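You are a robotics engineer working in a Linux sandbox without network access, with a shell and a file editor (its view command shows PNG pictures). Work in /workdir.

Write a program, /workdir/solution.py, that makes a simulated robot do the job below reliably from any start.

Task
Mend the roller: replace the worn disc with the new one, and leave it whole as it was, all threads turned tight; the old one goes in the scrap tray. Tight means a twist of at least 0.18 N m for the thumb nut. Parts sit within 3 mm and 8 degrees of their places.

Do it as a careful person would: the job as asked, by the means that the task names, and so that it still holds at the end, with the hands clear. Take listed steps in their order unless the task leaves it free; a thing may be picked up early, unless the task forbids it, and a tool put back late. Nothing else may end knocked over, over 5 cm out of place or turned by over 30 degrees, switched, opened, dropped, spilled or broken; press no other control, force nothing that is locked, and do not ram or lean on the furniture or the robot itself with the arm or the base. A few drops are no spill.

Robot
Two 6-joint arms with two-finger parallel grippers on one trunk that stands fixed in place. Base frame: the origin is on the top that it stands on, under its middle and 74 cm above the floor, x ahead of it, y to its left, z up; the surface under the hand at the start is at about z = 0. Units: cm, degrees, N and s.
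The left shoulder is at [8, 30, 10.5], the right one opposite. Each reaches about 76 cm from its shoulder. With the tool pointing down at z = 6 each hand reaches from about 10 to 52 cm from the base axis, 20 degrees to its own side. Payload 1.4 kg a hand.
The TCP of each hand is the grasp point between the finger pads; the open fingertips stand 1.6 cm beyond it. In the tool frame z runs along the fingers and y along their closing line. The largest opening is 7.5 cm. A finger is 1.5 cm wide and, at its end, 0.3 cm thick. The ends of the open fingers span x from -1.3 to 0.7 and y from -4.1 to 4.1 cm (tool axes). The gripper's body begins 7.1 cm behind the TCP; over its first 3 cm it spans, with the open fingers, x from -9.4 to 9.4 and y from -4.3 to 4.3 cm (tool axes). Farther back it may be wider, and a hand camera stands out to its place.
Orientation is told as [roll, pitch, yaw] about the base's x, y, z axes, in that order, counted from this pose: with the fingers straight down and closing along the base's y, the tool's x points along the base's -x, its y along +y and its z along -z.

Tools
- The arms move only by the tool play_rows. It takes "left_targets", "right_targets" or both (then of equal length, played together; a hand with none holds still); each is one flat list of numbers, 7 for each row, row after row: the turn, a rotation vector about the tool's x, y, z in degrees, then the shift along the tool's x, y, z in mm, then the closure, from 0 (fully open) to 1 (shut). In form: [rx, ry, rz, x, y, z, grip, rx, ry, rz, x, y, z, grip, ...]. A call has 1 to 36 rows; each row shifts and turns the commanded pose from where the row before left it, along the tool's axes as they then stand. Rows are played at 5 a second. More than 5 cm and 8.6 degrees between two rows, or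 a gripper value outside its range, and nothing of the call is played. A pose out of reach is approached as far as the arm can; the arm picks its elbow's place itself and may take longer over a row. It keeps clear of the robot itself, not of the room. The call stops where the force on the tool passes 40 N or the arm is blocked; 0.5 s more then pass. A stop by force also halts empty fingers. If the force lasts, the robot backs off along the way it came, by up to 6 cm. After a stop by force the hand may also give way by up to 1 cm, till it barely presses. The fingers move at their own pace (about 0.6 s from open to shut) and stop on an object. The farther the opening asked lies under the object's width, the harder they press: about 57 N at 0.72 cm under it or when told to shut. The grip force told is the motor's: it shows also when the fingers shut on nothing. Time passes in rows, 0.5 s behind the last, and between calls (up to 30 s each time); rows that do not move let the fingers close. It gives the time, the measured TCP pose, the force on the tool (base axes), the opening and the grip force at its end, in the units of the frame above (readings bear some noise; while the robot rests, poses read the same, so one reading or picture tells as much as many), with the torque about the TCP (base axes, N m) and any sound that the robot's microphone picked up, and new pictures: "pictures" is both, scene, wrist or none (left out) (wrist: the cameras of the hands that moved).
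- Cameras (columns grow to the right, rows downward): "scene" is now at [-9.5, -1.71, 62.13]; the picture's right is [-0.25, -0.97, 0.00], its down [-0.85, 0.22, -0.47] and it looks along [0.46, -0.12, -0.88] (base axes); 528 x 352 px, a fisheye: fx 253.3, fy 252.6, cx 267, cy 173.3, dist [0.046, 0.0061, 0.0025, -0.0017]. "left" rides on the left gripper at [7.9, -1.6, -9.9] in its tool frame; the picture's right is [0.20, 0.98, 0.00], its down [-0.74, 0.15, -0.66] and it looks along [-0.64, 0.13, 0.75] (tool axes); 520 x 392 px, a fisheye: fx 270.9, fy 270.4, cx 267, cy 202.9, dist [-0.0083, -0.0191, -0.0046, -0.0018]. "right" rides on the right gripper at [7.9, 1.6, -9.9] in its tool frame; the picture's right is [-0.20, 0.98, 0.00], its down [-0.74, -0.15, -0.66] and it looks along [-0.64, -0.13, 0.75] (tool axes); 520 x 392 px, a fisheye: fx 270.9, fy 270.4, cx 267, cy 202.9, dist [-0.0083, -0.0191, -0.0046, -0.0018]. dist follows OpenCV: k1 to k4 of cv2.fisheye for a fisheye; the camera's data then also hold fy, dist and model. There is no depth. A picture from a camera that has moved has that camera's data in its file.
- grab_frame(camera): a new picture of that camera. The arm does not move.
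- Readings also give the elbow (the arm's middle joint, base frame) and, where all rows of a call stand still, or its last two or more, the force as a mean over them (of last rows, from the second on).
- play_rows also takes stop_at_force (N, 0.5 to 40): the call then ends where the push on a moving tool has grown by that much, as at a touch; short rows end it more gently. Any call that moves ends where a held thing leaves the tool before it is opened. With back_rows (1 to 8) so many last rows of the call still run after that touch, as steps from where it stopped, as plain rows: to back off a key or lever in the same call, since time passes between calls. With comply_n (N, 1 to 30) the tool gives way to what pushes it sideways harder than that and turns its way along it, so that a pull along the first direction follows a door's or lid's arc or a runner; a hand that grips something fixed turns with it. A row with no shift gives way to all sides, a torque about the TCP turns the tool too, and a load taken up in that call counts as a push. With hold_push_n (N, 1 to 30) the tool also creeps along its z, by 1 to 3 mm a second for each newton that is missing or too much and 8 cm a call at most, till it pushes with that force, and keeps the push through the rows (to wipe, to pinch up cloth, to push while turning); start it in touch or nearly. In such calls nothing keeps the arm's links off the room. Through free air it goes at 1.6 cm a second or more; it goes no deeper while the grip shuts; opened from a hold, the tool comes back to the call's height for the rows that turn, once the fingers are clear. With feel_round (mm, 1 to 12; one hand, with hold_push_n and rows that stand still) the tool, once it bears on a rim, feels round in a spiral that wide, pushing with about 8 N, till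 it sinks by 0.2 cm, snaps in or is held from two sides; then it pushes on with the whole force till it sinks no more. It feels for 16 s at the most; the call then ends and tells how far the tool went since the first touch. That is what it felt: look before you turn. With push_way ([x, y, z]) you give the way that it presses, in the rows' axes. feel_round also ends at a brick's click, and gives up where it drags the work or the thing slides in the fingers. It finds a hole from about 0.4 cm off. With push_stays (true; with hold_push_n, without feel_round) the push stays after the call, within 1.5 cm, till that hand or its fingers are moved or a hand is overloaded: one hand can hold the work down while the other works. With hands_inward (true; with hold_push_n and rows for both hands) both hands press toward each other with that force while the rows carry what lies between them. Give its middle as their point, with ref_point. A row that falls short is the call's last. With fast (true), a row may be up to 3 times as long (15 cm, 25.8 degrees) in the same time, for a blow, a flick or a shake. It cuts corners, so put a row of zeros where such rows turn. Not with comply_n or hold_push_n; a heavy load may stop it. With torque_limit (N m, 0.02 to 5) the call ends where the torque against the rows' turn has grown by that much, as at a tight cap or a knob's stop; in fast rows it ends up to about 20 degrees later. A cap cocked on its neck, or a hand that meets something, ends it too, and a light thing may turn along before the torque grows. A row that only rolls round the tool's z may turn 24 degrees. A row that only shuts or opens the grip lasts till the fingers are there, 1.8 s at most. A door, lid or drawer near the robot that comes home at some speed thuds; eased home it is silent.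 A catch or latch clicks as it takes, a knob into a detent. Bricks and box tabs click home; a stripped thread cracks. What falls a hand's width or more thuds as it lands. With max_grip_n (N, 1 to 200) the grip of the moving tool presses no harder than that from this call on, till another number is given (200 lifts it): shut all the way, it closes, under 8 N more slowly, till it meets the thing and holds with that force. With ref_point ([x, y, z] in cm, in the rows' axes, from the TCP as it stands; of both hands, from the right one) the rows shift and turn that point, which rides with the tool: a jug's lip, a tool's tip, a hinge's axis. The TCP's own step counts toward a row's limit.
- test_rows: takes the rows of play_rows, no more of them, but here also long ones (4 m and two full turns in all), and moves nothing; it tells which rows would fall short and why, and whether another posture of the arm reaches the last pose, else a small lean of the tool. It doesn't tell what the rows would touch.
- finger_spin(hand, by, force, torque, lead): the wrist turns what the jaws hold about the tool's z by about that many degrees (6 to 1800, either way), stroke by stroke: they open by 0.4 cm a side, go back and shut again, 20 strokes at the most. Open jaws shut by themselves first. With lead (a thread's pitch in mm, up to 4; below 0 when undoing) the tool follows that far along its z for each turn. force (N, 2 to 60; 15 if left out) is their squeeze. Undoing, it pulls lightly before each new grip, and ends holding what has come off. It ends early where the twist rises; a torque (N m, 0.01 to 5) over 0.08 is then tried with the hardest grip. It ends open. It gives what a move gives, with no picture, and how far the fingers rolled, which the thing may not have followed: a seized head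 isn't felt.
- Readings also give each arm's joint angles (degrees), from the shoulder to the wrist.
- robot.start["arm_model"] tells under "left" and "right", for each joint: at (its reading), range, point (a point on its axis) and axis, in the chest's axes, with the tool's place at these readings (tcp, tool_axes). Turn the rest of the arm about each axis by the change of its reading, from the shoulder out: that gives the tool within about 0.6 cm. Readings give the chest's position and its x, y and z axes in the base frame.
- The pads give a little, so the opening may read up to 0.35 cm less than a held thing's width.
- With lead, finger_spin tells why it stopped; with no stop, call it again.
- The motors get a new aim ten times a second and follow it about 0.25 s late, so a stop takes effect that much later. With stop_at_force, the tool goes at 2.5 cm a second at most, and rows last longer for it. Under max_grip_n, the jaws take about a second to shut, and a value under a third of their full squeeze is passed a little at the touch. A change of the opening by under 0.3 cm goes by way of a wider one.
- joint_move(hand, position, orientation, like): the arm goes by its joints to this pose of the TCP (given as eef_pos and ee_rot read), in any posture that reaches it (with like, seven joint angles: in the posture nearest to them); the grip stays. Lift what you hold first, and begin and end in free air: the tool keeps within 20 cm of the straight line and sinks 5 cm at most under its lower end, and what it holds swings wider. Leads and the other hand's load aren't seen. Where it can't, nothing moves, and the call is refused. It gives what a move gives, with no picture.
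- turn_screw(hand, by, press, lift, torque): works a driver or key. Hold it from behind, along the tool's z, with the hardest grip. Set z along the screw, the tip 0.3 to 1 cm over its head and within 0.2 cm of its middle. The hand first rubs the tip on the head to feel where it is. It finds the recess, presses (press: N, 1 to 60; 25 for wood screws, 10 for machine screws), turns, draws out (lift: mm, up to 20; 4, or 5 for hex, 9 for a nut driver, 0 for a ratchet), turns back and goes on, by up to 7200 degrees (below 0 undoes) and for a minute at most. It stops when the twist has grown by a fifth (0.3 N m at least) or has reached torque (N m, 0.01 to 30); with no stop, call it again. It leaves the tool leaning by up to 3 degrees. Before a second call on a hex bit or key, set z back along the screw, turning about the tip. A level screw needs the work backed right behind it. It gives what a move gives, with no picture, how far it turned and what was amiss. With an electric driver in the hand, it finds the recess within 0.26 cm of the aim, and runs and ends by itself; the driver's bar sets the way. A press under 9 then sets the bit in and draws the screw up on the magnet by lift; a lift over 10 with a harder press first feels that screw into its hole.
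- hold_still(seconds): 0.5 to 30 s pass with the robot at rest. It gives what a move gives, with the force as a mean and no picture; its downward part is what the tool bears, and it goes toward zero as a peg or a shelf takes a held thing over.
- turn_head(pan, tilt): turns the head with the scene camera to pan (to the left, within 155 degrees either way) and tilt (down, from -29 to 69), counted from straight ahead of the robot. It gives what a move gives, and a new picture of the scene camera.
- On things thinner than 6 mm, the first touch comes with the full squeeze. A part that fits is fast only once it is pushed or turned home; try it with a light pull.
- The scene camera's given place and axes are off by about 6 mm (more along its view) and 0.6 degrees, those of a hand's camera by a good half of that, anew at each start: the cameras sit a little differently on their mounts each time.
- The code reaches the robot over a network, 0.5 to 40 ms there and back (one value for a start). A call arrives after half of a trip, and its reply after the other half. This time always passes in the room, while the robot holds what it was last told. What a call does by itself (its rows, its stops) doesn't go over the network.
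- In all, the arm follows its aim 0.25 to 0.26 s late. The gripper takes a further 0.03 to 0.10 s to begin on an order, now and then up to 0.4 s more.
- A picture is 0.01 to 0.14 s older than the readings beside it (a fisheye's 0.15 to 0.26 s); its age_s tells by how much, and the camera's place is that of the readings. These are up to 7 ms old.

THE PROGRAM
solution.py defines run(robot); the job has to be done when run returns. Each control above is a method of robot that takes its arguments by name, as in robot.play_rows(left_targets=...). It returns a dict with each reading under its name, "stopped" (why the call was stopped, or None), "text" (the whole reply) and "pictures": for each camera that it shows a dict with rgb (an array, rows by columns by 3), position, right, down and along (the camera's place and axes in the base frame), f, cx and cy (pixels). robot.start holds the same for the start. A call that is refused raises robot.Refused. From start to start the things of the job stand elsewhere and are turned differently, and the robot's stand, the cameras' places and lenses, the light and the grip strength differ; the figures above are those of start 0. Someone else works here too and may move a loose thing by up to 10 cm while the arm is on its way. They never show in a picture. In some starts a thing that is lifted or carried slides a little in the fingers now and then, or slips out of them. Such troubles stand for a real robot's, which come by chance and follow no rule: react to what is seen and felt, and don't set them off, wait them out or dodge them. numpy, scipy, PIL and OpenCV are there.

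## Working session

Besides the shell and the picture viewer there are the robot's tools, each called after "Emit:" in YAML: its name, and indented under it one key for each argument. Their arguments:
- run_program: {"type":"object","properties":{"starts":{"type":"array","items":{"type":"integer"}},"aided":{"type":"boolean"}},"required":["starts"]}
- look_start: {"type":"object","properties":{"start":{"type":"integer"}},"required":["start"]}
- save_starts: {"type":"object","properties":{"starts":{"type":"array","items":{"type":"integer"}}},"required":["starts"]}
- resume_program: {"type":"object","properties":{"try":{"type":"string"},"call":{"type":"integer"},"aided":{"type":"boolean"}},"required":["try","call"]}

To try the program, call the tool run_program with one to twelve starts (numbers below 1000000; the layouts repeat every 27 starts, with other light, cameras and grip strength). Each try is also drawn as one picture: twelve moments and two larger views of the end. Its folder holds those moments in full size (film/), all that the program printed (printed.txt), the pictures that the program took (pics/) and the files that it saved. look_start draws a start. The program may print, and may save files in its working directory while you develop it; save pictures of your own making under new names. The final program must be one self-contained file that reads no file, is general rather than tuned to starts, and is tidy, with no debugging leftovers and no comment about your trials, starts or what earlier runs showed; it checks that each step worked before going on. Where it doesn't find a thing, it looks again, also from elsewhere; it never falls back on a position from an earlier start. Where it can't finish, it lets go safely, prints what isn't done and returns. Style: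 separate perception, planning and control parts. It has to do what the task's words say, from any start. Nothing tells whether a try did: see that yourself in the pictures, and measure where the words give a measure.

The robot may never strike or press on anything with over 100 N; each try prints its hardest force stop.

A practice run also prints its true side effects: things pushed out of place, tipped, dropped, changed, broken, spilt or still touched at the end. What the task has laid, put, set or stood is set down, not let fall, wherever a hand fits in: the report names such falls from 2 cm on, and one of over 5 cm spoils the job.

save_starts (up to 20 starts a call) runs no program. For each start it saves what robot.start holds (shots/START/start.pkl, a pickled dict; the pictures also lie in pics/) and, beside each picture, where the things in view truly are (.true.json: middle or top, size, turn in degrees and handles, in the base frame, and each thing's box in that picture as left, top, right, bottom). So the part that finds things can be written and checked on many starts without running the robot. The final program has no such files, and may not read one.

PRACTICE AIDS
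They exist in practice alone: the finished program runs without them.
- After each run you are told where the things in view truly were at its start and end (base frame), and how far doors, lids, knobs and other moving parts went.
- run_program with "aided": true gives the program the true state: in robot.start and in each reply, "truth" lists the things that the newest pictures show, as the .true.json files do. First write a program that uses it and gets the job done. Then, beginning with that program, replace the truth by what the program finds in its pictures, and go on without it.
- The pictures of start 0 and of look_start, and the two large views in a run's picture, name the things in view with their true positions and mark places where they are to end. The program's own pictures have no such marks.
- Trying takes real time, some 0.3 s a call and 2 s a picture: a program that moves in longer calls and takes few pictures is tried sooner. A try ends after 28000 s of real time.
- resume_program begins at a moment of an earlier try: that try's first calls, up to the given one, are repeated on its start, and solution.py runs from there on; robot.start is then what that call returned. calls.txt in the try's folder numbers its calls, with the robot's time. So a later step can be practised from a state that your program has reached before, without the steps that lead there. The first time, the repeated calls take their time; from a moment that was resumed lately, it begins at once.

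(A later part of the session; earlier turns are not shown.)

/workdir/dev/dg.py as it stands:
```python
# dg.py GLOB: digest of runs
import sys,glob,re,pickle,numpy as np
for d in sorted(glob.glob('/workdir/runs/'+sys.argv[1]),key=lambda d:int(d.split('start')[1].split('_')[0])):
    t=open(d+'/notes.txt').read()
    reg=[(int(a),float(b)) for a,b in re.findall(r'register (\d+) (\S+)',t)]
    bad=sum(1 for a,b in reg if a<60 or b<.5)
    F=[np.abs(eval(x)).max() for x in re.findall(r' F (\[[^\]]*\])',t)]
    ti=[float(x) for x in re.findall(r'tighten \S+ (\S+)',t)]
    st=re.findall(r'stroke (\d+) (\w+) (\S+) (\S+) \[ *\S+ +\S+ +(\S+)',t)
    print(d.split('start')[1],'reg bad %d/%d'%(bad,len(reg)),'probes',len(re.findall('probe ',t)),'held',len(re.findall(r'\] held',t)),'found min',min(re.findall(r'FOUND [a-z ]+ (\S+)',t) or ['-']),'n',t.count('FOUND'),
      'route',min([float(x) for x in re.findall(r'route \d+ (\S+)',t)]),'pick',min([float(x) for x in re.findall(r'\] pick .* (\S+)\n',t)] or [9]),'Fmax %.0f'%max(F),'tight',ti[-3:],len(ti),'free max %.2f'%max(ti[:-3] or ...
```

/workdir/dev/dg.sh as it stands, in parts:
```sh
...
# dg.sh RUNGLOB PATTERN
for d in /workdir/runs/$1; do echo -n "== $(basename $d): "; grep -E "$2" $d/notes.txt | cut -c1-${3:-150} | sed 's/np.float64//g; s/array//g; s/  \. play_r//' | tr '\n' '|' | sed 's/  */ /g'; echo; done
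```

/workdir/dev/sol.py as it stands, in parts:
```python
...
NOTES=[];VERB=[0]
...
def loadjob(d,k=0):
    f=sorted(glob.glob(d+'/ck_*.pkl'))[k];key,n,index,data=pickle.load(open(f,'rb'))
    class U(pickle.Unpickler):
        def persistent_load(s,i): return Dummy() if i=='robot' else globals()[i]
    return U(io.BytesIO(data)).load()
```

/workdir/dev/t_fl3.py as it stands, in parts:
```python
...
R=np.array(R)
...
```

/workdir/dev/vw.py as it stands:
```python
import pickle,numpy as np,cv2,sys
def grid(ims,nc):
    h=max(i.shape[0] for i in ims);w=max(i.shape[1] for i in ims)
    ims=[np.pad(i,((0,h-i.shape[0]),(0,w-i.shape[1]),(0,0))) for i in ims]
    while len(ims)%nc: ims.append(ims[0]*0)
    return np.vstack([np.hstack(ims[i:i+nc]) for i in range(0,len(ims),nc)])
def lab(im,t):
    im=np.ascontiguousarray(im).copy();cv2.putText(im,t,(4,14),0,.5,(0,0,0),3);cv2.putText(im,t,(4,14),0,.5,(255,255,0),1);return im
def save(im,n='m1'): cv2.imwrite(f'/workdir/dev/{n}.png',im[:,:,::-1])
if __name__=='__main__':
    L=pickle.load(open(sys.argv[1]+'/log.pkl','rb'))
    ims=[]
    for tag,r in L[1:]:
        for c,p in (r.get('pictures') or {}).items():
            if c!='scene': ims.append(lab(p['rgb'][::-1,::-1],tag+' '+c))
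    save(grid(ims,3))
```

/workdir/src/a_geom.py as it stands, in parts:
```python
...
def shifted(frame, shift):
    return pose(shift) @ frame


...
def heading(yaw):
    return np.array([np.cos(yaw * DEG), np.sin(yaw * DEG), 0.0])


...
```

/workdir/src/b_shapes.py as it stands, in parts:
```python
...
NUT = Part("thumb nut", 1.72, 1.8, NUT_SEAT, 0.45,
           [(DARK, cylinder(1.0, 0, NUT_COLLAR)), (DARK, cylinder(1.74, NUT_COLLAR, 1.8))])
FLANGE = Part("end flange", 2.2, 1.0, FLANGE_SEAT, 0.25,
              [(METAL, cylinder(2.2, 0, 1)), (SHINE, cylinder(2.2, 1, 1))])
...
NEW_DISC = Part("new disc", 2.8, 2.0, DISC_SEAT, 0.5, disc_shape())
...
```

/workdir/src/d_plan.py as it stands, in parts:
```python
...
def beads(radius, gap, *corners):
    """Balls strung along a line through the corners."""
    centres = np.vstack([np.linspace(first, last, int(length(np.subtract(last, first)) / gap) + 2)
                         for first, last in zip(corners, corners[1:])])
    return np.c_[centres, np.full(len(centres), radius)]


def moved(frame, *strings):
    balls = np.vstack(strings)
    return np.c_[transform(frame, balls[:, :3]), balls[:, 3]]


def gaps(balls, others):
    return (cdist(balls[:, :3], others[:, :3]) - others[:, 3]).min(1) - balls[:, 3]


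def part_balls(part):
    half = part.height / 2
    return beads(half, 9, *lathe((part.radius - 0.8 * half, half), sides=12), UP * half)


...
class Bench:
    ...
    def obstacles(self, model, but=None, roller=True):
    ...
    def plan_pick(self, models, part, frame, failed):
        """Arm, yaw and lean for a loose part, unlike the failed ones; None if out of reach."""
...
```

Emit:
run_program:
  starts: [106,112,113,114,115,116,117,118,119,120,121,122]
  aided: true

```text
start 106: the program ran to its end; ended at 524 s after 376 calls; force stops 0; side effects: none; picture: runs/027_start106/film.png
truly, at the start (base frame, cm): disc middle [26.0, -12.0, 6.0], turned -90.0 degrees; nylon spacer middle [26.0, -12.0, 7.4], turned -90.0 degrees; disc middle [26.0, -12.0, 8.8], turned -90.0 degrees; nylon spacer middle [26.0, -12.0, 10.2], turned -90.0 degrees; disc middle [22.2, -23.9, 1.0], turned 133.0 degrees; end flange middle [26.0, -12.0, 13.1], turned -90.0 degrees; thumb nut middle [26.0, -12.0, 14.5], turned -90.0 degrees; worn disc middle [26.0, -12.0, 11.6], turned -90.0 degrees; roll scrap top [19.9, 11.1, 0.4], turned -57.0 degrees; roller leaflet middle [51.0, -3.3, 13.3], turned -94.0 degrees; scrap tray middle [19.9, 11.1, 1.8], turned -57.0 degrees
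truly, at the end (base frame, cm): disc middle [26.0, -12.0, 6.0], turned -90.0 degrees; nylon spacer middle [26.0, -12.0, 7.4], turned -90.0 degrees; disc middle [26.0, -12.0, 8.8], turned -90.0 degrees; nylon spacer middle [26.0, -12.0, 10.2], turned -90.0 degrees; disc middle [26.0, -12.0, 11.6], turned 30.0 degrees; end flange middle [26.0, -12.0, 13.1], turned -80.0 degrees; thumb nut middle [26.0, -12.0, 14.5], turned -149.0 degrees; worn disc middle [20.3, 11.4, 1.4], turned -79.0 degrees; roll scrap top [19.9, 11.2, 0.4], turned -57.0 degrees; scrap tray middle [19.9, 11.2, 1.8], turned -57.0 degrees
The roller is mended, its nut is tight, and the worn disc is in the scrap tray.

start 112: the program ran to its end; ended at 518 s after 386 calls; force stops 0; side effects: none; picture: runs/027_start112/film.png
truly, at the start (base frame, cm): disc middle [31.0, -7.0, 6.0], turned -90.0 degrees; nylon spacer middle [31.0, -7.0, 7.4], turned -90.0 degrees; disc middle [31.0, -7.0, 8.8], turned -90.0 degrees; disc middle [26.8, -21.1, 1.0], turned -1.0 degrees; end flange middle [31.0, -7.0, 13.1], turned -90.0 degrees; thumb nut middle [31.0, -7.0, 14.5], turned -90.0 degrees; worn disc middle [31.0, -7.0, 11.6], turned -90.0 degrees; roll scrap top [19.0, 4.1, 0.4], turned -56.0 degrees; roller leaflet middle [54.9, -6.9, 13.3], turned -89.0 degrees; scrap tray middle [19.0, 4.1, 1.8], turned -56.0 degrees
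truly, at the end (base frame, cm): disc middle [31.0, -7.0, 6.0], turned -90.0 degrees; nylon spacer middle [31.0, -7.0, 7.4], turned -90.0 degrees; disc middle [31.0, -7.0, 8.8], turned -90.0 degrees; nylon spacer middle [31.0, -7.0, 10.2], turned -90.0 degrees; disc middle [31.0, -7.0, 11.6], turned 30.0 degrees; end flange middle [30.9, -7.0, 13.1], turned -100.0 degrees; thumb nut middle [31.0, -7.0, 14.5], turned 164.0 degrees; worn disc middle [18.9, 4.0, 1.4], turned -82.0 degrees; roll scrap top [19.0, 4.1, 0.4], turned -56.0 degrees; scrap tray middle [19.0, 4.1, 1.8], turned -56.0 degrees
The roller is mended, its nut is tight, and the worn disc is in the scrap tray.

start 113: the program ran to its end; ended at 629 s after 413 calls; force stops 0; side effects: none; picture: runs/027_start113/film.png
truly, at the start (base frame, cm): disc middle [21.0, -2.0, 6.0], turned -90.0 degrees; disc middle [21.0, -2.0, 8.8], turned -90.0 degrees; disc middle [23.7, -17.7, 1.0], turned 155.0 degrees; end flange middle [21.0, -2.0, 13.1], turned -90.0 degrees; thumb nut middle [21.0, -2.0, 14.5], turned -90.0 degrees; worn disc middle [21.0, -2.0, 11.6], turned -90.0 degrees; roll scrap top [17.0, 12.1, 0.4], turned -69.0 degrees; roller leaflet middle [42.7, -3.2, 13.3], turned -88.0 degrees; scrap tray middle [17.0, 12.1, 1.8], turned -69.0 degrees
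truly, at the end (base frame, cm): disc middle [21.0, -2.0, 6.0], turned -90.0 degrees; disc middle [21.0, -2.0, 8.8], turned -90.0 degrees; disc middle [21.0, -2.0, 11.6], turned -150.0 degrees; end flange middle [21.1, -2.0, 13.1], turned -172.0 degrees; thumb nut middle [21.0, -2.0, 14.5], turned -174.0 degrees; worn disc middle [17.1, 12.3, 1.4], turned -28.0 degrees; roll scrap top [17.0, 12.1, 0.4], turned -69.0 degrees; scrap tray middle [17.0, 12.1, 1.8], turned -69.0 degrees; roller leaflet middle [42.7, -3.2, 13.3], turned -88.0 degrees
The roller is mended, its nut is tight, and the worn disc is in the scrap tray.

start 114: the program ran to its end; ended at 543 s after 384 calls; force stops 0; side effects: none; picture: runs/027_start114/film.png
truly, at the start (base frame, cm): disc middle [31.0, 8.0, 6.0], turned -90.0 degrees; disc middle [31.0, 8.0, 8.8], turned -90.0 degrees; disc middle [29.6, -7.9, 1.0], turned -132.0 degrees; end flange middle [31.0, 8.0, 13.1], turned -90.0 degrees; thumb nut middle [31.0, 8.0, 14.5], turned -90.0 degrees; worn disc middle [31.0, 8.0, 11.6], turned -90.0 degrees; roll scrap top [23.0, 32.4, 0.4], turned -84.0 degrees; scrap tray middle [23.0, 32.4, 1.8], turned -84.0 degrees; roller leaflet middle [54.6, 6.7, 13.3], turned -95.0 degrees
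truly, at the end (base frame, cm): disc middle [31.0, 8.0, 6.0], turned -90.0 degrees; disc middle [31.0, 8.0, 8.8], turned -90.0 degrees; disc middle [31.0, 8.0, 11.6], turned -150.0 degrees; end flange middle [31.1, 8.0, 13.1], turned -119.0 degrees; thumb nut middle [31.0, 8.0, 14.5], turned -159.0 degrees; worn disc middle [23.0, 32.8, 1.4], turned -80.0 degrees; roll scrap top [23.0, 32.4, 0.4], turned -84.0 degrees; scrap tray middle [23.0, 32.4, 1.8], turned -84.0 degrees
The roller is mended, its nut is tight, and the worn disc is in the scrap tray.

start 115: the program ran to its end; ended at 552 s after 408 calls; force stops 0; side effects: none; picture: runs/027_start115/film.png
truly, at the start (base frame, cm): disc middle [26.0, -7.0, 6.0], turned -90.0 degrees; nylon spacer middle [26.0, -7.0, 7.4], turned -90.0 degrees; disc middle [26.0, -7.0, 8.8], turned -90.0 degrees; disc middle [25.2, -19.1, 1.0], turned -52.0 degrees; end flange middle [26.0, -7.0, 13.1], turned -90.0 degrees; thumb nut middle [26.0, -7.0, 14.5], turned -90.0 degrees; worn disc middle [26.0, -7.0, 11.6], turned -90.0 degrees; roll scrap top [19.1, 7.0, 0.4], turned -58.0 degrees; roller leaflet middle [47.6, -13.7, 13.3], turned -83.0 degrees; scrap tray middle [19.1, 7.0, 1.8], turned -58.0 degrees
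truly, at the end (base frame, cm): disc middle [26.0, -7.0, 6.0], turned -90.0 degrees; disc middle [26.0, -7.0, 8.8], turned -90.0 degrees; nylon spacer middle [26.0, -7.0, 10.2], turned -90.0 degrees; disc middle [26.0, -7.0, 11.6], turned -90.0 degrees; end flange middle [26.0, -6.9, 13.1], turned -89.0 degrees; thumb nut middle [26.0, -7.0, 14.5], turned 160.0 degrees; worn disc middle [19.1, 6.8, 1.4], turned -79.0 degrees; roll scrap top [19.1, 7.0, 0.4], turned -58.0 degrees; roller leaflet middle [47.6, -13.7, 13.3], turned -83.0 degrees; scrap tray middle [19.1, 7.0, 1.8], turned -58.0 degrees
The roller is mended, its nut is tight, and the worn disc is in the scrap tray.

start 116: the program ran to its end; ended at 539 s after 380 calls; force stops 0; side effects: none; picture: runs/027_start116/film.png
truly, at the start (base frame, cm): disc middle [21.0, 3.0, 6.0], turned -90.0 degrees; disc middle [21.0, 3.0, 8.8], turned -90.0 degrees; disc middle [26.0, -13.7, 1.0], turned 114.0 degrees; end flange middle [21.0, 3.0, 13.1], turned -90.0 degrees; thumb nut middle [21.0, 3.0, 14.5], turned -90.0 degrees; worn disc middle [21.0, 3.0, 11.6], turned -90.0 degrees; roll scrap top [26.0, 29.7, 0.4], turned -88.0 degrees; scrap tray middle [26.0, 29.7, 1.8], turned -88.0 degrees; roller leaflet middle [42.8, -3.4, 13.3], turned -90.0 degrees
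truly, at the end (base frame, cm): disc middle [21.0, 3.0, 6.0], turned -90.0 degrees; disc middle [21.0, 3.0, 8.8], turned -90.0 degrees; disc middle [21.0, 3.0, 11.6], turned 150.0 degrees; end flange middle [21.0, 2.9, 13.1], turned -81.0 degrees; thumb nut middle [21.0, 3.0, 14.5], turned 138.0 degrees; worn disc middle [25.8, 29.6, 1.4], turned 18.0 degrees; roll scrap top [26.1, 29.7, 0.4], turned -88.0 degrees; scrap tray middle [26.1, 29.7, 1.8], turned -88.0 degrees; roller leaflet middle [42.8, -3.4, 13.3], turned -90.0 degrees
The roller is mended, its nut is tight, and the worn disc is in the scrap tray.

start 117: the program ran to its end; ended at 653 s after 446 calls; force stops 0; side effects: none; picture: runs/027_start117/film.png
truly, at the start (base frame, cm): disc middle [21.0, -2.0, 6.0], turned -90.0 degrees; disc middle [21.0, -2.0, 8.8], turned -90.0 degrees; disc middle [29.3, -19.7, 1.0], turned -137.0 degrees; end flange middle [21.0, -2.0, 13.1], turned -90.0 degrees; thumb nut middle [21.0, -2.0, 14.5], turned -90.0 degrees; worn disc middle [21.0, -2.0, 11.6], turned -90.0 degrees; roll scrap top [26.0, 18.8, 0.4], turned -101.0 degrees; scrap tray middle [26.0, 18.8, 1.8], turned -101.0 degrees; roller leaflet middle [46.0, -3.5, 13.3], turned -88.0 degrees
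truly, at the end (base frame, cm): disc middle [21.0, -2.0, 6.0], turned -90.0 degrees; disc middle [21.0, -2.0, 8.8], turned -90.0 degrees; disc middle [21.0, -2.0, 11.6], turned -90.0 degrees; end flange middle [21.0, -2.0, 13.1], turned 110.0 degrees; thumb nut middle [21.0, -2.0, 14.5], turned -165.0 degrees; worn disc middle [26.2, 19.0, 1.4], turned -46.0 degrees; roll scrap top [26.0, 18.8, 0.4], turned -101.0 degrees; scrap tray middle [26.0, 18.8, 1.8], turned -101.0 degrees
the end flange slipped out of the fingers
the end flange slipped out of the fingers
The roller is mended, its nut is tight, and the worn disc is in the scrap tray.

start 118: the program ran to its end; ended at 529 s after 392 calls; force stops 0; side effects: none; picture: runs/027_start118/film.png
truly, at the start (base frame, cm): disc middle [31.0, 8.0, 6.0], turned -90.0 degrees; disc middle [31.0, 8.0, 8.8], turned -90.0 degrees; disc middle [27.4, -6.1, 1.0], turned 108.0 degrees; end flange middle [31.0, 8.0, 13.1], turned -90.0 degrees; thumb nut middle [31.0, 8.0, 14.5], turned -90.0 degrees; worn disc middle [31.0, 8.0, 11.6], turned -90.0 degrees; roll scrap top [29.5, 34.3, 0.4], turned -66.0 degrees; scrap tray middle [29.5, 34.3, 1.8], turned -66.0 degrees; roller leaflet middle [53.0, 13.9, 13.3], turned -85.0 degrees
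truly, at the end (base frame, cm): disc middle [31.0, 8.0, 6.0], turned -90.0 degrees; disc middle [31.0, 8.0, 8.8], turned -90.0 degrees; disc middle [31.0, 8.0, 11.6], turned 90.0 degrees; end flange middle [31.1, 8.0, 13.1], turned -118.0 degrees; thumb nut middle [31.0, 8.0, 14.5], turned 141.0 degrees; worn disc middle [29.4, 34.4, 1.4], turned -30.0 degrees; roll scrap top [29.5, 34.3, 0.4], turned -66.0 degrees; scrap tray middle [29.5, 34.3, 1.8], turned -66.0 degrees; roller leaflet middle [53.0, 13.9, 13.3], turned -85.0 degrees
The roller is mended, its nut is tight, and the worn disc is in the scrap tray.

start 119: the program ran to its end; ended at 561 s after 399 calls; force stops 0; side effects: none; picture: runs/027_start119/film.png
truly, at the start (base frame, cm): disc middle [26.0, 3.0, 6.0], turned -90.0 degrees; disc middle [26.0, 3.0, 8.8], turned -90.0 degrees; disc middle [28.6, -14.1, 1.0], turned -131.0 degrees; end flange middle [26.0, 3.0, 13.1], turned -90.0 degrees; thumb nut middle [26.0, 3.0, 14.5], turned -90.0 degrees; worn disc middle [26.0, 3.0, 11.6], turned -90.0 degrees; roll scrap top [28.2, 29.9, 0.4], turned -63.0 degrees; scrap tray middle [28.2, 29.9, 1.8], turned -63.0 degrees; roller leaflet middle [49.5, -10.7, 13.3], turned -97.0 degrees
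truly, at the end (base frame, cm): disc middle [26.0, 3.0, 6.0], turned -90.0 degrees; disc middle [26.0, 3.0, 8.8], turned -90.0 degrees; disc middle [26.0, 3.0, 11.6], turned -90.0 degrees; end flange middle [26.1, 3.0, 13.1], turned -112.0 degrees; thumb nut middle [26.0, 3.0, 14.5], turned -180.0 degrees; worn disc middle [28.1, 30.1, 1.4], turned -41.0 degrees; roll scrap top [28.2, 29.9, 0.4], turned -63.0 degrees; scrap tray middle [28.2, 29.9, 1.8], turned -63.0 degrees; roller leaflet middle [49.5, -10.7, 13.3], turned -97.0 degrees
the end flange slipped out of the fingers
The roller is mended, its nut is tight, and the worn disc is in the scrap tray.

start 120: the program ran to its end; ended at 521 s after 385 calls; force stops 0; side effects: none; picture: runs/027_start120/film.png
truly, at the start (base frame, cm): disc middle [26.0, -2.0, 6.0], turned -90.0 degrees; disc middle [26.0, -2.0, 8.8], turned -90.0 degrees; disc middle [15.9, -7.2, 1.0], turned -112.0 degrees; end flange middle [26.0, -2.0, 13.1], turned -90.0 degrees; thumb nut middle [26.0, -2.0, 14.5], turned -90.0 degrees; worn disc middle [26.0, -2.0, 11.6], turned -90.0 degrees; roll scrap top [18.7, 14.7, 0.4], turned -62.0 degrees; scrap tray middle [18.7, 14.7, 1.8], turned -62.0 degrees; roller leaflet middle [46.0, 0.7, 13.3], turned -86.0 degrees
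truly, at the end (base frame, cm): disc middle [26.0, -2.0, 6.0], turned -90.0 degrees; nylon spacer middle [26.0, -2.0, 7.4], turned -90.0 degrees; disc middle [26.0, -2.0, 8.8], turned -90.0 degrees; nylon spacer middle [26.0, -2.0, 10.2], turned -90.0 degrees; disc middle [26.0, -2.0, 11.6], turned -90.0 degrees; end flange middle [26.0, -2.0, 13.1], turned -91.0 degrees; thumb nut middle [26.0, -2.0, 14.5], turned -152.0 degrees; worn disc middle [18.9, 14.7, 1.4], turned -39.0 degrees; roll scrap top [18.8, 14.7, 0.4], turned -62.0 degrees; scrap tray middle [18.8, 14.7, 1.8], turned -62.0 degrees
The roller is mended, its nut is tight, and the worn disc is in the scrap tray.

start 121: the program ran to its end; ended at 563 s after 409 calls; force stops 0; side effects: none; picture: runs/027_start121/film.png
truly, at the start (base frame, cm): disc middle [31.0, -7.0, 6.0], turned -90.0 degrees; nylon spacer middle [31.0, -7.0, 7.4], turned -90.0 degrees; disc middle [31.0, -7.0, 8.8], turned -90.0 degrees; disc middle [29.2, 4.7, 1.0], turned 160.0 degrees; end flange middle [31.0, -7.0, 13.1], turned -90.0 degrees; thumb nut middle [31.0, -7.0, 14.5], turned -90.0 degrees; worn disc middle [31.0, -7.0, 11.6], turned -90.0 degrees; roll scrap top [35.9, 19.6, 0.4], turned -52.0 degrees; scrap tray middle [35.9, 19.6, 1.8], turned -52.0 degrees; roller leaflet middle [53.6, -14.8, 13.3], turned -89.0 degrees
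truly, at the end (base frame, cm): disc middle [31.0, -7.0, 6.0], turned -90.0 degrees; disc middle [31.0, -7.0, 8.8], turned -90.0 degrees; disc middle [31.0, -7.0, 11.6], turned 90.0 degrees; end flange middle [31.0, -7.0, 13.1], turned -169.0 degrees; thumb nut middle [31.0, -7.0, 14.5], turned 171.0 degrees; worn disc middle [35.8, 19.7, 1.4], turned -27.0 degrees; roll scrap top [35.9, 19.6, 0.4], turned -52.0 degrees; scrap tray middle [35.9, 19.6, 1.8], turned -52.0 degrees; roller leaflet middle [53.6, -14.8, 13.3], turned -89.0 degrees
the end flange slipped out of the fingers
The roller is mended, its nut is tight, and the worn disc is in the scrap tray.

start 122: the program ran to its end; ended at 552 s after 390 calls; force stops 0; side effects: none; picture: runs/027_start122/film.png
truly, at the start (base frame, cm): disc middle [31.0, -2.0, 6.0], turned -90.0 degrees; disc middle [31.0, -2.0, 8.8], turned -90.0 degrees; disc middle [33.2, -17.8, 1.0], turned 25.0 degrees; end flange middle [31.0, -2.0, 13.1], turned -90.0 degrees; thumb nut middle [31.0, -2.0, 14.5], turned -90.0 degrees; worn disc middle [31.0, -2.0, 11.6], turned -90.0 degrees; roll scrap top [37.5, 13.2, 0.4], turned -91.0 degrees; scrap tray middle [37.5, 13.2, 1.8], turned -91.0 degrees; roller leaflet middle [57.0, -6.4, 13.3], turned -91.0 degrees
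truly, at the end (base frame, cm): disc middle [31.0, -2.0, 6.0], turned -90.0 degrees; disc middle [31.0, -2.0, 8.8], turned -90.0 degrees; nylon spacer middle [31.0, -2.0, 10.2], turned -90.0 degrees; disc middle [31.0, -2.0, 11.6], turned 30.0 degrees; end flange middle [31.1, -2.0, 13.1], turned -98.0 degrees; thumb nut middle [31.0, -2.0, 14.5], turned 157.0 degrees; worn disc middle [37.6, 13.4, 1.4], turned -70.0 degrees; roll scrap top [37.5, 13.2, 0.4], turned -91.0 degrees; scrap tray middle [37.5, 13.2, 1.8], turned -91.0 degrees
The roller is mended, its nut is tight, and the worn disc is in the scrap tray.
```

```bash
cd /workdir && python3 dev/dg.py '027_*' | cut -c1-200; for r in 117 119 121; do grep -n -B3 -A1 "left the\|leaves\|stopped in" runs/027_start$r/notes.txt | grep -v "fit\|blob" | cut -c1-260 | sed 's/  */ /g'; grep "TRUTH end fl" runs/027_start$r/notes.txt | sed 's/  */ /g; s/TRUTH end flange//' | tr '\n' ';'; echo; done
```

```text
106 reg bad 5/38 probes 3 held 3 found min 0.80 n 12 route 0.01 pick 0.98 Fmax 9 tight [0.06, 0.36, 0.78] 40 free max 0.07 ('16', '-46.97') zmin 13.59 stops 0 set()
112 reg bad 0/38 probes 3 held 3 found min 0.81 n 12 route 0.01 pick 2.59 Fmax 8 tight [0.03, 0.24, 0.58] 43 free max 0.07 ('16', '-56.81') zmin 13.56 stops 0 set()
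113 reg bad 11/43 probes 3 held 3 found min 0.63 n 17 route -2.41 pick 0.39 Fmax 9 tight [0.03, 0.0, 0.47] 41 free max 0.08 ('16', '-51.99') zmin 13.61 stops 4 set()
114 reg bad 2/40 probes 3 held 3 found min 0.81 n 14 route 0.0 pick 2.04 Fmax 9 tight [0.02, 0.25, 0.62] 39 free max 0.08 ('16', '-45.26') zmin 13.55 stops 0 set()
115 reg bad 5/40 probes 5 held 5 found min 0.72 n 12 route 0.05 pick 2.25 Fmax 8 tight [0.01, 0.35, 0.68] 40 free max 0.09 ('16', '-48.74') zmin 13.43 stops 0 set()
116 reg bad 12/38 probes 3 held 3 found min 0.78 n 12 route 0.02 pick 2.26 Fmax 11 tight [0.03, 0.2, 0.62] 41 free max 0.08 ('16', '-51.53') zmin 13.46 stops 0 set()
117 reg bad 4/52 probes 3 held 3 found min 0.59 n 18 route 0.03 pick 1.6 Fmax 10 tight [0.03, 0.16, 0.62] 42 free max 0.07 ('16', '-53.71') zmin 13.47 stops 2 set()
118 reg bad 2/41 probes 3 held 3 found min 0.77 n 15 route 0.06 pick 2.92 Fmax 9 tight [0.01, 0.12, 0.52] 38 free max 0.06 ('16', '-42.76') zmin 13.3 stops 0 set()
119 reg bad 2/44 probes 3 held 3 found min 0.88 n 15 route 0.09 pick 2.29 Fmax 8 tight [0.03, 0.31, 0.5] 40 free max 0.07 ('16', '-48.48') zmin 13.65 stops 1 set()
120 reg bad 0/38 probes 3 held 3 found min 0.81 n 12 route 0.03 pick 2.58 Fmax 8 tight [0.03, 0.41, 0.65] 44 free max 0.11 ('16', '-59.85') zmin 13.76 stops 1 set()
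121 reg bad 2/44 probes 3 held 3 found min 0.79 n 15 route 0.0 pick 1.17 Fmax 9 tight [0.06, 0.25, 0.61] 42 free max 0.08 ('16', '-53.27') zmin 13.64 stops 1 {'thud'}
122 reg bad 0/38 probes 3 held 3 found min 0.61 n 12 route 0.0 pick 2.27 Fmax 7 tight [0.0, 0.45, 0.86] 39 free max 0.09 ('16', '-44.31') zmin 13.56 stops 0 set()
206-[132] . play_r r t190 [21.42, -2.03, 15.07] [-2.5, -15.7, 65.0] F [0.5, -0.1, 1.6] T [-0.02, 0.03, -0.02] w 6.39 0.00
207-[133] . play_r r t191 [21.37, -2.1, 14.72] [-2.5, -15.5, 65.0] F [-0.5, -0.1, -0.6] T [-0.01, 0.01, 0.0] w 6.39 0.10
208-[134] . play_r r t193 [21.39, -2.15, 14.71] [-2.3, -15.4, 64.9] F [-0.19, -0.29, -0.31] T [-0.03, 0.0, 0.03] w 4.25 60.20
209:[135] . play_r r t196 [21.36, -2.34, 18.78] [-2.4, -15.8, 65.0] F [0.1, 0.4, 0.2] T [0.03, 0.02, 0.01] w 0.00 47.00 stopped in row 8 (right hand): the held thing left the tool; the commanded pose is now the measured one
210-[136] . play_r r t197 [21.38, -2.35, 18.77] [-2.4, -15.8, 65.0] F [0.0, 0.36, 0.21] T [-0.01, -0.02, 0.01] w 6.39 0.00
--
601-[249] . play_r r t353 [12.9, -14.45, 2.08] [0.0, -13.0, 172.8] F [-0.2, 1.0, 0.9] T [-0.02, -0.02, 0.02] w 6.36 0.00
602-[250] . play_r r t354 [12.92, -14.59, 1.91] [-0.2, -12.9, 172.6] F [-0.3, 0.7, -0.3] T [-0.04, 0.0, -0.01] w 6.36 0.00
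603-[251] . play_r r t355 [12.89, -14.6, 1.91] [-0.2, -13.1, 172.4] F [0.03, 0.0, 0.39] T [0.03, -0.03, 0.01] w 4.35 60.00
604:[252] . play_r r t357 [12.88, -14.65, 8.73] [0.2, -13.2, 172.7] F [0.2, -0.2, 0.0] T [-0.02, -0.01, 0.03] w 0.00 41.30 stopped in row 5 (right hand): the held thing left the tool; the commanded pose is now the measured one
605-[253] . play_r r t358 [12.89, -14.65, 8.74] [0.2, -13.2, 172.5] F [-0.01, -0.27, 0.18] T [-0.01, -0.04, 0.0] w 6.39 0.00
[5]  [21.0, -2.0, 13.1] -90.00 0;[139]  [19.4, -3.7, 14.8] 3.00 90;[152]  [19.1, -35.2, 7.7] 139.00 10;[162]  [18.8, -34.4, 0.5] 138.00 0;[171]  [12.7, -14.7, 7.3] -144.00 0;[178]  [12.2, -14.9, 0.5] -144.00 0;[256]  [12.1, -15.2, 0.5] -143.00 0;[278]  [20.7, -1.7, 17.1] 111.00 1;[298]  [21.0, -2.0, 13.1] 110.00 0;
434-[207] . play_r l t289 [14.34, 8.49, 2.27] [0.9, -15.2, -90.3] F [-0.6, -0.5, -0.9] T [0.0, -0.01, 0.01] w 6.45 0.00
435-[208] . play_r l t289 [14.37, 8.45, 2.19] [0.9, -15.2, -90.2] F [-1.6, 0.8, 0.7] T [0.06, -0.01, 0.02] w 6.45 0.00
436-[209] . play_r l t291 [14.26, 8.42, 2.15] [0.7, -15.2, -90.3] F [-0.22, 0.08, 0.44] T [0.04, -0.02, -0.02] w 4.35 59.90
437:[210] . play_r l t293 [14.16, 8.55, 9.04] [0.5, -15.0, -90.3] F [0.2, 0.1, 0.3] T [0.03, -0.02, 0.0] w 0.00 40.90 stopped in row 5 (left hand): the held thing left the tool; the commanded pose is now the measured one
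438-[211] . play_r l t294 [14.19, 8.56, 9.04] [0.4, -15.0, -90.2] F [-0.14, 0.23, -0.19] T [0.0, 0.0, -0.04] w 6.40 0.00
[5]  [26.0, 3.0, 13.1] -90.00 0;[133]  [14.1, 8.4, 7.4] -136.00 1;[141]  [14.1, 8.5, 0.5] -136.00 0;[214]  [14.0, 8.6, 0.5] -148.00 0;[233]  [26.0, 2.9, 16.8] -112.00 0;[252]  [26.1, 3.0, 13.1] -112.00 0;
390-[213] . play_r r t291 [30.32, -21.13, 1.84] [-1.6, -15.4, 23.6] F [0.0, -0.21, 1.38] T [0.03, 0.02, 0.02] w 4.35 55.40
391-[214] . play_r r t293 [30.26, -21.21, 8.44] [-1.6, -14.9, 23.5] F [0.0, 0.1, -0.1] T [0.04, -0.02, 0.01] w 4.35 55.40
392-[214] route 12 0.30
393:[215] . play_r r t296 [31.08, -7.13, 18.41] [-1.5, -15.8, 45.1] F [0.0, 0.0, 0.4] T [-0.03, 0.01, 0.0] w 0.00 43.10 heard: thud stopped in row 11 (right hand): the held thing left the tool; the commanded pose is now the measured one
394-[216] . play_r r t297 [31.11, -7.16, 18.41] [-1.5, -15.8, 45.0] F [-0.47, -0.03, -0.16] T [0.01, 0.04, -0.01] w 6.35 0.10
[5]  [31.0, -7.0, 13.1] -90.00 0;[135]  [30.5, -21.0, 7.5] -111.00 0;[143]  [30.4, -21.0, 0.5] -111.00 0;[219]  [32.3, -17.4, 0.5] -115.00 0;[240]  [30.9, -7.0, 16.9] -168.00 0;[261]  [31.0, -7.0, 13.1] -169.00 0;
```

```bash
cd /workdir && for r in 113 120; do grep  "stopped in\|out of reach\|route [0-9]* -\|CHECKP\| pick " runs/027_start$r/notes.txt | cut -c1-300 | sed 's/  */ /g; s/np.float64//'; echo; done; grep "TRUTH \(disc\|worn\|scrap\)" runs/027_start113/notes.txt | sed 's/  */ /g; s/TRUTH//' | tr '\n' ';'
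```

```text
[26] CHECKPOINT 1 call 26
[127] CHECKPOINT 2 call 127
[145] CHECKPOINT 3 call 145
[163] CHECKPOINT 4 call 163
[163] pick right ((-6.712241219150059), 15) 3.56
[171] pick right ((105.5306535927672), -20) 0.56
[177] . play_r r t275 [14.49, -18.97, 4.33] [-4.6, 20.0, 111.8] F [-0.2, 0.7, 0.1] T [-0.01, 0.03, 0.02] w 7.44 0.10 right hand out of reach, approached as far as the arm can: row 2 (row 2: the arm would meet the robot's body; short by 0.5 cm and 0.0 degrees)
[179] . play_r r t291 [14.49, -18.99, 4.29] [-4.5, 20.0, 111.8] F [0.5, 0.2, 0.2] T [-0.01, -0.03, 0.02] w 7.44 0.20 right hand out of reach, approached as far as the arm can: row 1 (row 1: the arm would meet the robot's body; short by 1.4 cm and 0.0 degrees)
[180] . play_r r t292 [14.49, -18.99, 4.29] [-4.5, 20.0, 111.8] F [0.1, -0.4, 0.9] T [-0.05, 0.04, 0.02] w 7.44 0.10 right hand out of reach, approached as far as the arm can: row 1 (row 1: the arm would meet the robot's body; short by 1.5 cm and 0.0 degrees)
[181] . play_r r t293 [14.49, -18.99, 4.29] [-4.5, 20.0, 111.8] F [0.0, 0.5, 0.6] T [-0.02, 0.02, 0.01] w 7.44 0.10 right hand out of reach, approached as far as the arm can: row 1 (row 1: the arm would meet the robot's body; short by 1.4 cm and 0.0 degrees)
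[184] pick left ((-120.37922289348734), 40) 0.39
[186] route 39 -2.41
[197] route 12 -0.85
[234] CHECKPOINT 5 call 234
[234] pick right ((121.35588726385498), 15) 2.72
[270] CHECKPOINT 6 call 270
[270] pick right ((-79.7731393189697), 15) 3.55
[412] CHECKPOINT 7 call 412
[413] CHECKPOINT 8 call 413

[26] CHECKPOINT 1 call 26
[115] . play_r r t167 [26.94, -3.07, 18.62] [2.1, -29.4, 123.4] F [-0.1, -1.2, -1.4] T [0.01, -0.01, -0.04] w 3.27 55.60 right hand out of reach, approached as far as the arm can: row 4 (row 4: joint 4 at its end (1 is at the shoulder); short by 0.4 cm and 0.0 degrees)
[125] CHECKPOINT 2 call 125
[142] CHECKPOINT 3 call 142
[160] CHECKPOINT 4 call 160
[160] pick right ((37.24023170820654), 15) 2.80
[200] CHECKPOINT 5 call 200
[200] pick right ((19.94178314433024), 15) 3.06
[234] CHECKPOINT 6 call 234
[234] pick right ((41.5725663536233), 30) 2.58
[384] CHECKPOINT 7 call 384
[385] CHECKPOINT 8 call 385

[5]  disc [23.7, -17.7, 1.0] 155.00 0;[5]  worn disc [21.0, -2.0, 11.6] -90.00 0;[5]  scrap tray [17.0, 12.1, 1.8] -69.00 0;[155]  worn disc [17.2, 12.2, 8.6] -28.00 1;[163]  worn disc [17.1, 12.3, 1.4] -28.00 0;[169]  disc [14.9, -20.6, 1.0] 154.00 0;[200]  disc [21.0, -2.1, 17.4] -151.00 1;[234]  disc [21.0, -2.0, 11.6] -150.00 0;
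```

```bash
cd /workdir && python3 - <<'E'
import glob,re,numpy as np
seen=set();n=set()
for d in sorted(glob.glob('runs/0*_start*')):
    try:t=open(d+'/notes.txt').read()
    except: continue
    if 'DROP' in t or 'RESTORED' in t or 'CHECKPOINT 5' not in t: continue
    s=d.split('start')[1]
    if 'TRUTH' in t: n.add(s)
    last={}
    for m in re.finditer(r'\[(\d+)\] +TRUTH ([a-z ]+) (\[[^\]]*\]) (\S+) (\S+)',t):
        c,name,p,yaw,tilt=m.groups();p=np.array(eval(p))
        if name in last and p[2]<2 and last[name][2]<2 and np.linalg.norm(p-last[name])>1.5 and (s,name) not in seen:
            seen.add((s,name)); print(s,name,c,last[name][:2],p[:2],'d %.1f'%np.linalg.norm(p-last[name]),'foot %.1f'%min(np.hypot(p[0]-8,abs(p[1])-30),99))
        last[name]=p
print(len(n))
E
sed -n 1,60p dev/sol.py
```

```text
6 end flange 185 [22.1 -1.5] [29.7 -2.5] d 7.7 foot 35.0
8 end flange 188 [21.2 45.6] [29.7 50.8] d 10.0 foot 30.1
14 disc 154 [ 33.2 -17.8] [ 32.5 -23. ] d 5.2 foot 25.5
17 disc 162 [ 28.1 -22.7] [ 23.2 -24.3] d 5.2 foot 16.2
18 thumb nut 232 [ 23.7 -42.2] [ 28.4 -38.8] d 5.8 foot 22.2
48 end flange 188 [12.1 -8. ] [  9.8 -16.2] d 8.5 foot 13.9
103 end flange 206 [ 25.8 -12.2] [19.9 -7.9] d 7.3 foot 25.1
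107 disc 166 [ 26.8 -32.5] [ 22.4 -38. ] d 7.0 foot 16.5
113 disc 169 [ 23.7 -17.7] [ 14.9 -20.6] d 9.3 foot 11.7
114 disc 162 [29.6 -7.9] [ 22.3 -12.6] d 8.7 foot 22.5
118 end flange 210 [19.8  0.5] [23.8 -6.4] d 8.0 foot 28.4
121 end flange 219 [ 30.4 -21. ] [ 32.3 -17.4] d 4.1 foot 27.4
74
# offline import of the dev build's parts
import sys,glob,pickle,json;sys.path.insert(0,'/workdir/dev')
from vw import *
import os
for f in ['a_geom','b_shapes']+[os.path.basename(x)[:-3] for x in sorted(glob.glob('/workdir/src/c_*.py'))]+['d_plan','e_arm']+['f_job']*os.path.exists('/workdir/src/f_job.py'): exec(compile(open(f'/workdir/src/{f}.py').read(),f'/workdir/src/{f}.py','exec'))
np.set_printoptions(precision=2,suppress=True,linewidth=220)
NOTES=[];VERB=[0]
def note(*a):
    NOTES.append(a)
    if VERB[0]: print(*[('%.2f'%x if isinstance(x,(float,np.floating)) else x) for x in a])
def _pp(T): return np.r_[T[:3, 3], Rotation.from_matrix(T[:3, :3]).as_euler('xyz', degrees=True)]
def _tp(T): return np.r_[T[:3, 3], Rotation.from_matrix(T[:3, :3] @ TOOL_DOWN).as_euler('xyz', degrees=True)]
pp,tp=_pp,_tp
def shot(s): return pickle.load(open(f'/workdir/shots/{s}/start.pkl','rb')),json.load(open(f'/workdir/shots/{s}/pics/000_scene.true.json'))['things']
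def overlay(pic,shape,centre,hw=(60,60),z=3,count=None,text='',flip=True):
    c=pic.project(centre);x0,y0=int(c[0]-hw[0]),int(c[1]-hw[1])
    im=np.pad(pic.rgb,((300,300),(300,300),(0,0)))[300+y0:300+y0+2*hw[1],300+x0:300+x0+2*hw[0]]
    im=cv2.resize(im,None,fx=z,fy=z,interpolation=cv2.INTER_CUBIC)
    if shape:
        for p in Drawing(pic,shape).outline(count or len(shape)).pixels[::2]: cv2.circle(im,tuple(np.round(((p-[x0,y0]+.5)*z-.5)*8).astype(int)),6,(0,255,255),-1,16,3)
    return lab(im[::-1,::-1] if flip else im,text)
def looks(run):
    """(index, picture, info, truth poses in the program's frame)"""
    L=pickle.load(open(f'/workdir/runs/{run}/log.pkl','rb'));C=pickle.load(open(f'/workdir/runs/{run}/cams.pkl','rb'))
    rol=[t for t in shot(int(run.split('start')[1].split('_')[0])%27)[1] if t['name']=='thumb nut'][0]['centre']
    for i,c in C.items():
        p=Picture(L[i][2]['pictures'][c['side']]);p.camera=c['mount'];p.cover(finger_shape(c['opening'])+[(DARK,box(1.9,7,-7.5,-7.1))],3);p.camera=c['camera']
        W=c['stand']@inverse(upright(rol));T={}
        for t in L[i][2].get('truth') or []:
            if 'centre' not in t or t['name']=='nylon spacer' or (t['name']=='disc' and t['centre'][2] in(6.0,8.8) and t['yaw']==-90): continue
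            T['new disc' if t['name']=='disc' else t['name']]=W@upright(t['centre'],t['centre'][2]-{'disc':1,'worn disc':1,'thumb nut':.9,'end flange':.5}.get(t['name'],t['centre'][2]),t['yaw']+90)
        yield i,p,c,T
import io
class Dummy: pass
def loadjob(d,k=0):
    f=sorted(glob.glob(d+'/ck_*.pkl'))[k];key,n,index,data=pickle.load(open(f,'rb'))
    class U(pickle.Unpickler):
        def persistent_load(s,i): return Dummy() if i=='robot' else globals()[i]
    return U(io.BytesIO(data)).load()
```

```bash
cd /workdir/dev && cat > t_cover.py <<'E'
from sol import *
rng=np.random.default_rng(0);R=[]
for d in sorted(glob.glob('/workdir/runs/'+sys.argv[1])):
    try: J=loadjob(d,3)
    except Exception as e: print(d,e);continue
    b=J.bench;models=[a.model for a in J.arms.values()]
    feet=np.vstack([beads(4,3,m.foot+[0,-7,0],m.foot+[0,7,0]) for m in models])
    for part in (NEW_DISC,FLANGE,NUT):
        f0=b.lying[part];ra=b.resting_arms;b.resting_arms={};obs=np.vstack([b.obstacles(models[0],but=part),feet]);b.resting_arms=ra
        k=0
        while k<6:
            f=shifted(f0,heading(rng.uniform(0,360))*rng.uniform(5,10))
            if gaps(moved(f,part_balls(part)),obs).min()<1: continue
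            k+=1;b.lying[part]=f;NOTES.clear()
            p=b.plan_pick(models,part,f,[]);room=[n for n in NOTES if n[0]=='pick'][-1][-1]
            R.append((part.name,room))
            if room<0.3: print(d[-3:],part.name,f0[:2,3],f[:2,3],'%.1f'%room,p and (p[0].side,round(p[1]),p[2]),'gap %.1f'%gaps(moved(f,part_balls(part)),obs).min(),flush=True)
        del b.lying[part]
for n in ('new disc','end flange','thumb nut'):
    r=np.array([x[1] for x in R if x[0]==n]);print(n,len(r),[(t,int((r<t).sum())) for t in (-1.3,0,.7,1.5)])
E
(time timeout 560 python3 t_cover.py '027_*' > c1.txt &  timeout 560 python3 t_cover.py '026_*' > c2.txt; wait); cat c1.txt c2.txt
```

```text
106 new disc [ 23.   -22.75] [ 18.86 -27.56] -1.1 ('right', 61, -20) gap 6.0
106 new disc [ 23.   -22.75] [ 16.22 -28.12] -3.0 None gap 3.3
113 thumb nut [ 23.81 -40.18] [ 13.95 -39.49] 0.2 ('right', -120, -20) gap 2.5
113 thumb nut [ 23.81 -40.18] [ 18.24 -31.9 ] 0.3 ('right', 61, -20) gap 6.4
new disc 72 [(-1.3, 1), (0, 2), (0.7, 2), (1.5, 10)]
end flange 72 [(-1.3, 0), (0, 0), (0.7, 0), (1.5, 12)]
thumb nut 72 [(-1.3, 0), (0, 0), (0.7, 2), (1.5, 8)]
101 new disc [ 26.5 -39. ] [ 17.46 -35.6 ] -0.5 ('right', 24, -20) gap 4.6
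102 new disc [ 26.5  -31.25] [ 16.64 -30.56] -2.8 None gap 3.7
106 new disc [ 22.75 -22.75] [ 19.3  -31.67] -0.6 ('right', 43, -20) gap 6.3
111 new disc [ 21.5 -36. ] [ 16.94 -31.77] -1.2 ('right', 41, -20) gap 4.0
new disc 72 [(-1.3, 1), (0, 4), (0.7, 8), (1.5, 16)]
end flange 72 [(-1.3, 0), (0, 0), (0.7, 0), (1.5, 11)]
thumb nut 72 [(-1.3, 0), (0, 0), (0.7, 1), (1.5, 11)]
real	0m36.382s
user	0m35.699s
sys	0m0.090s
```

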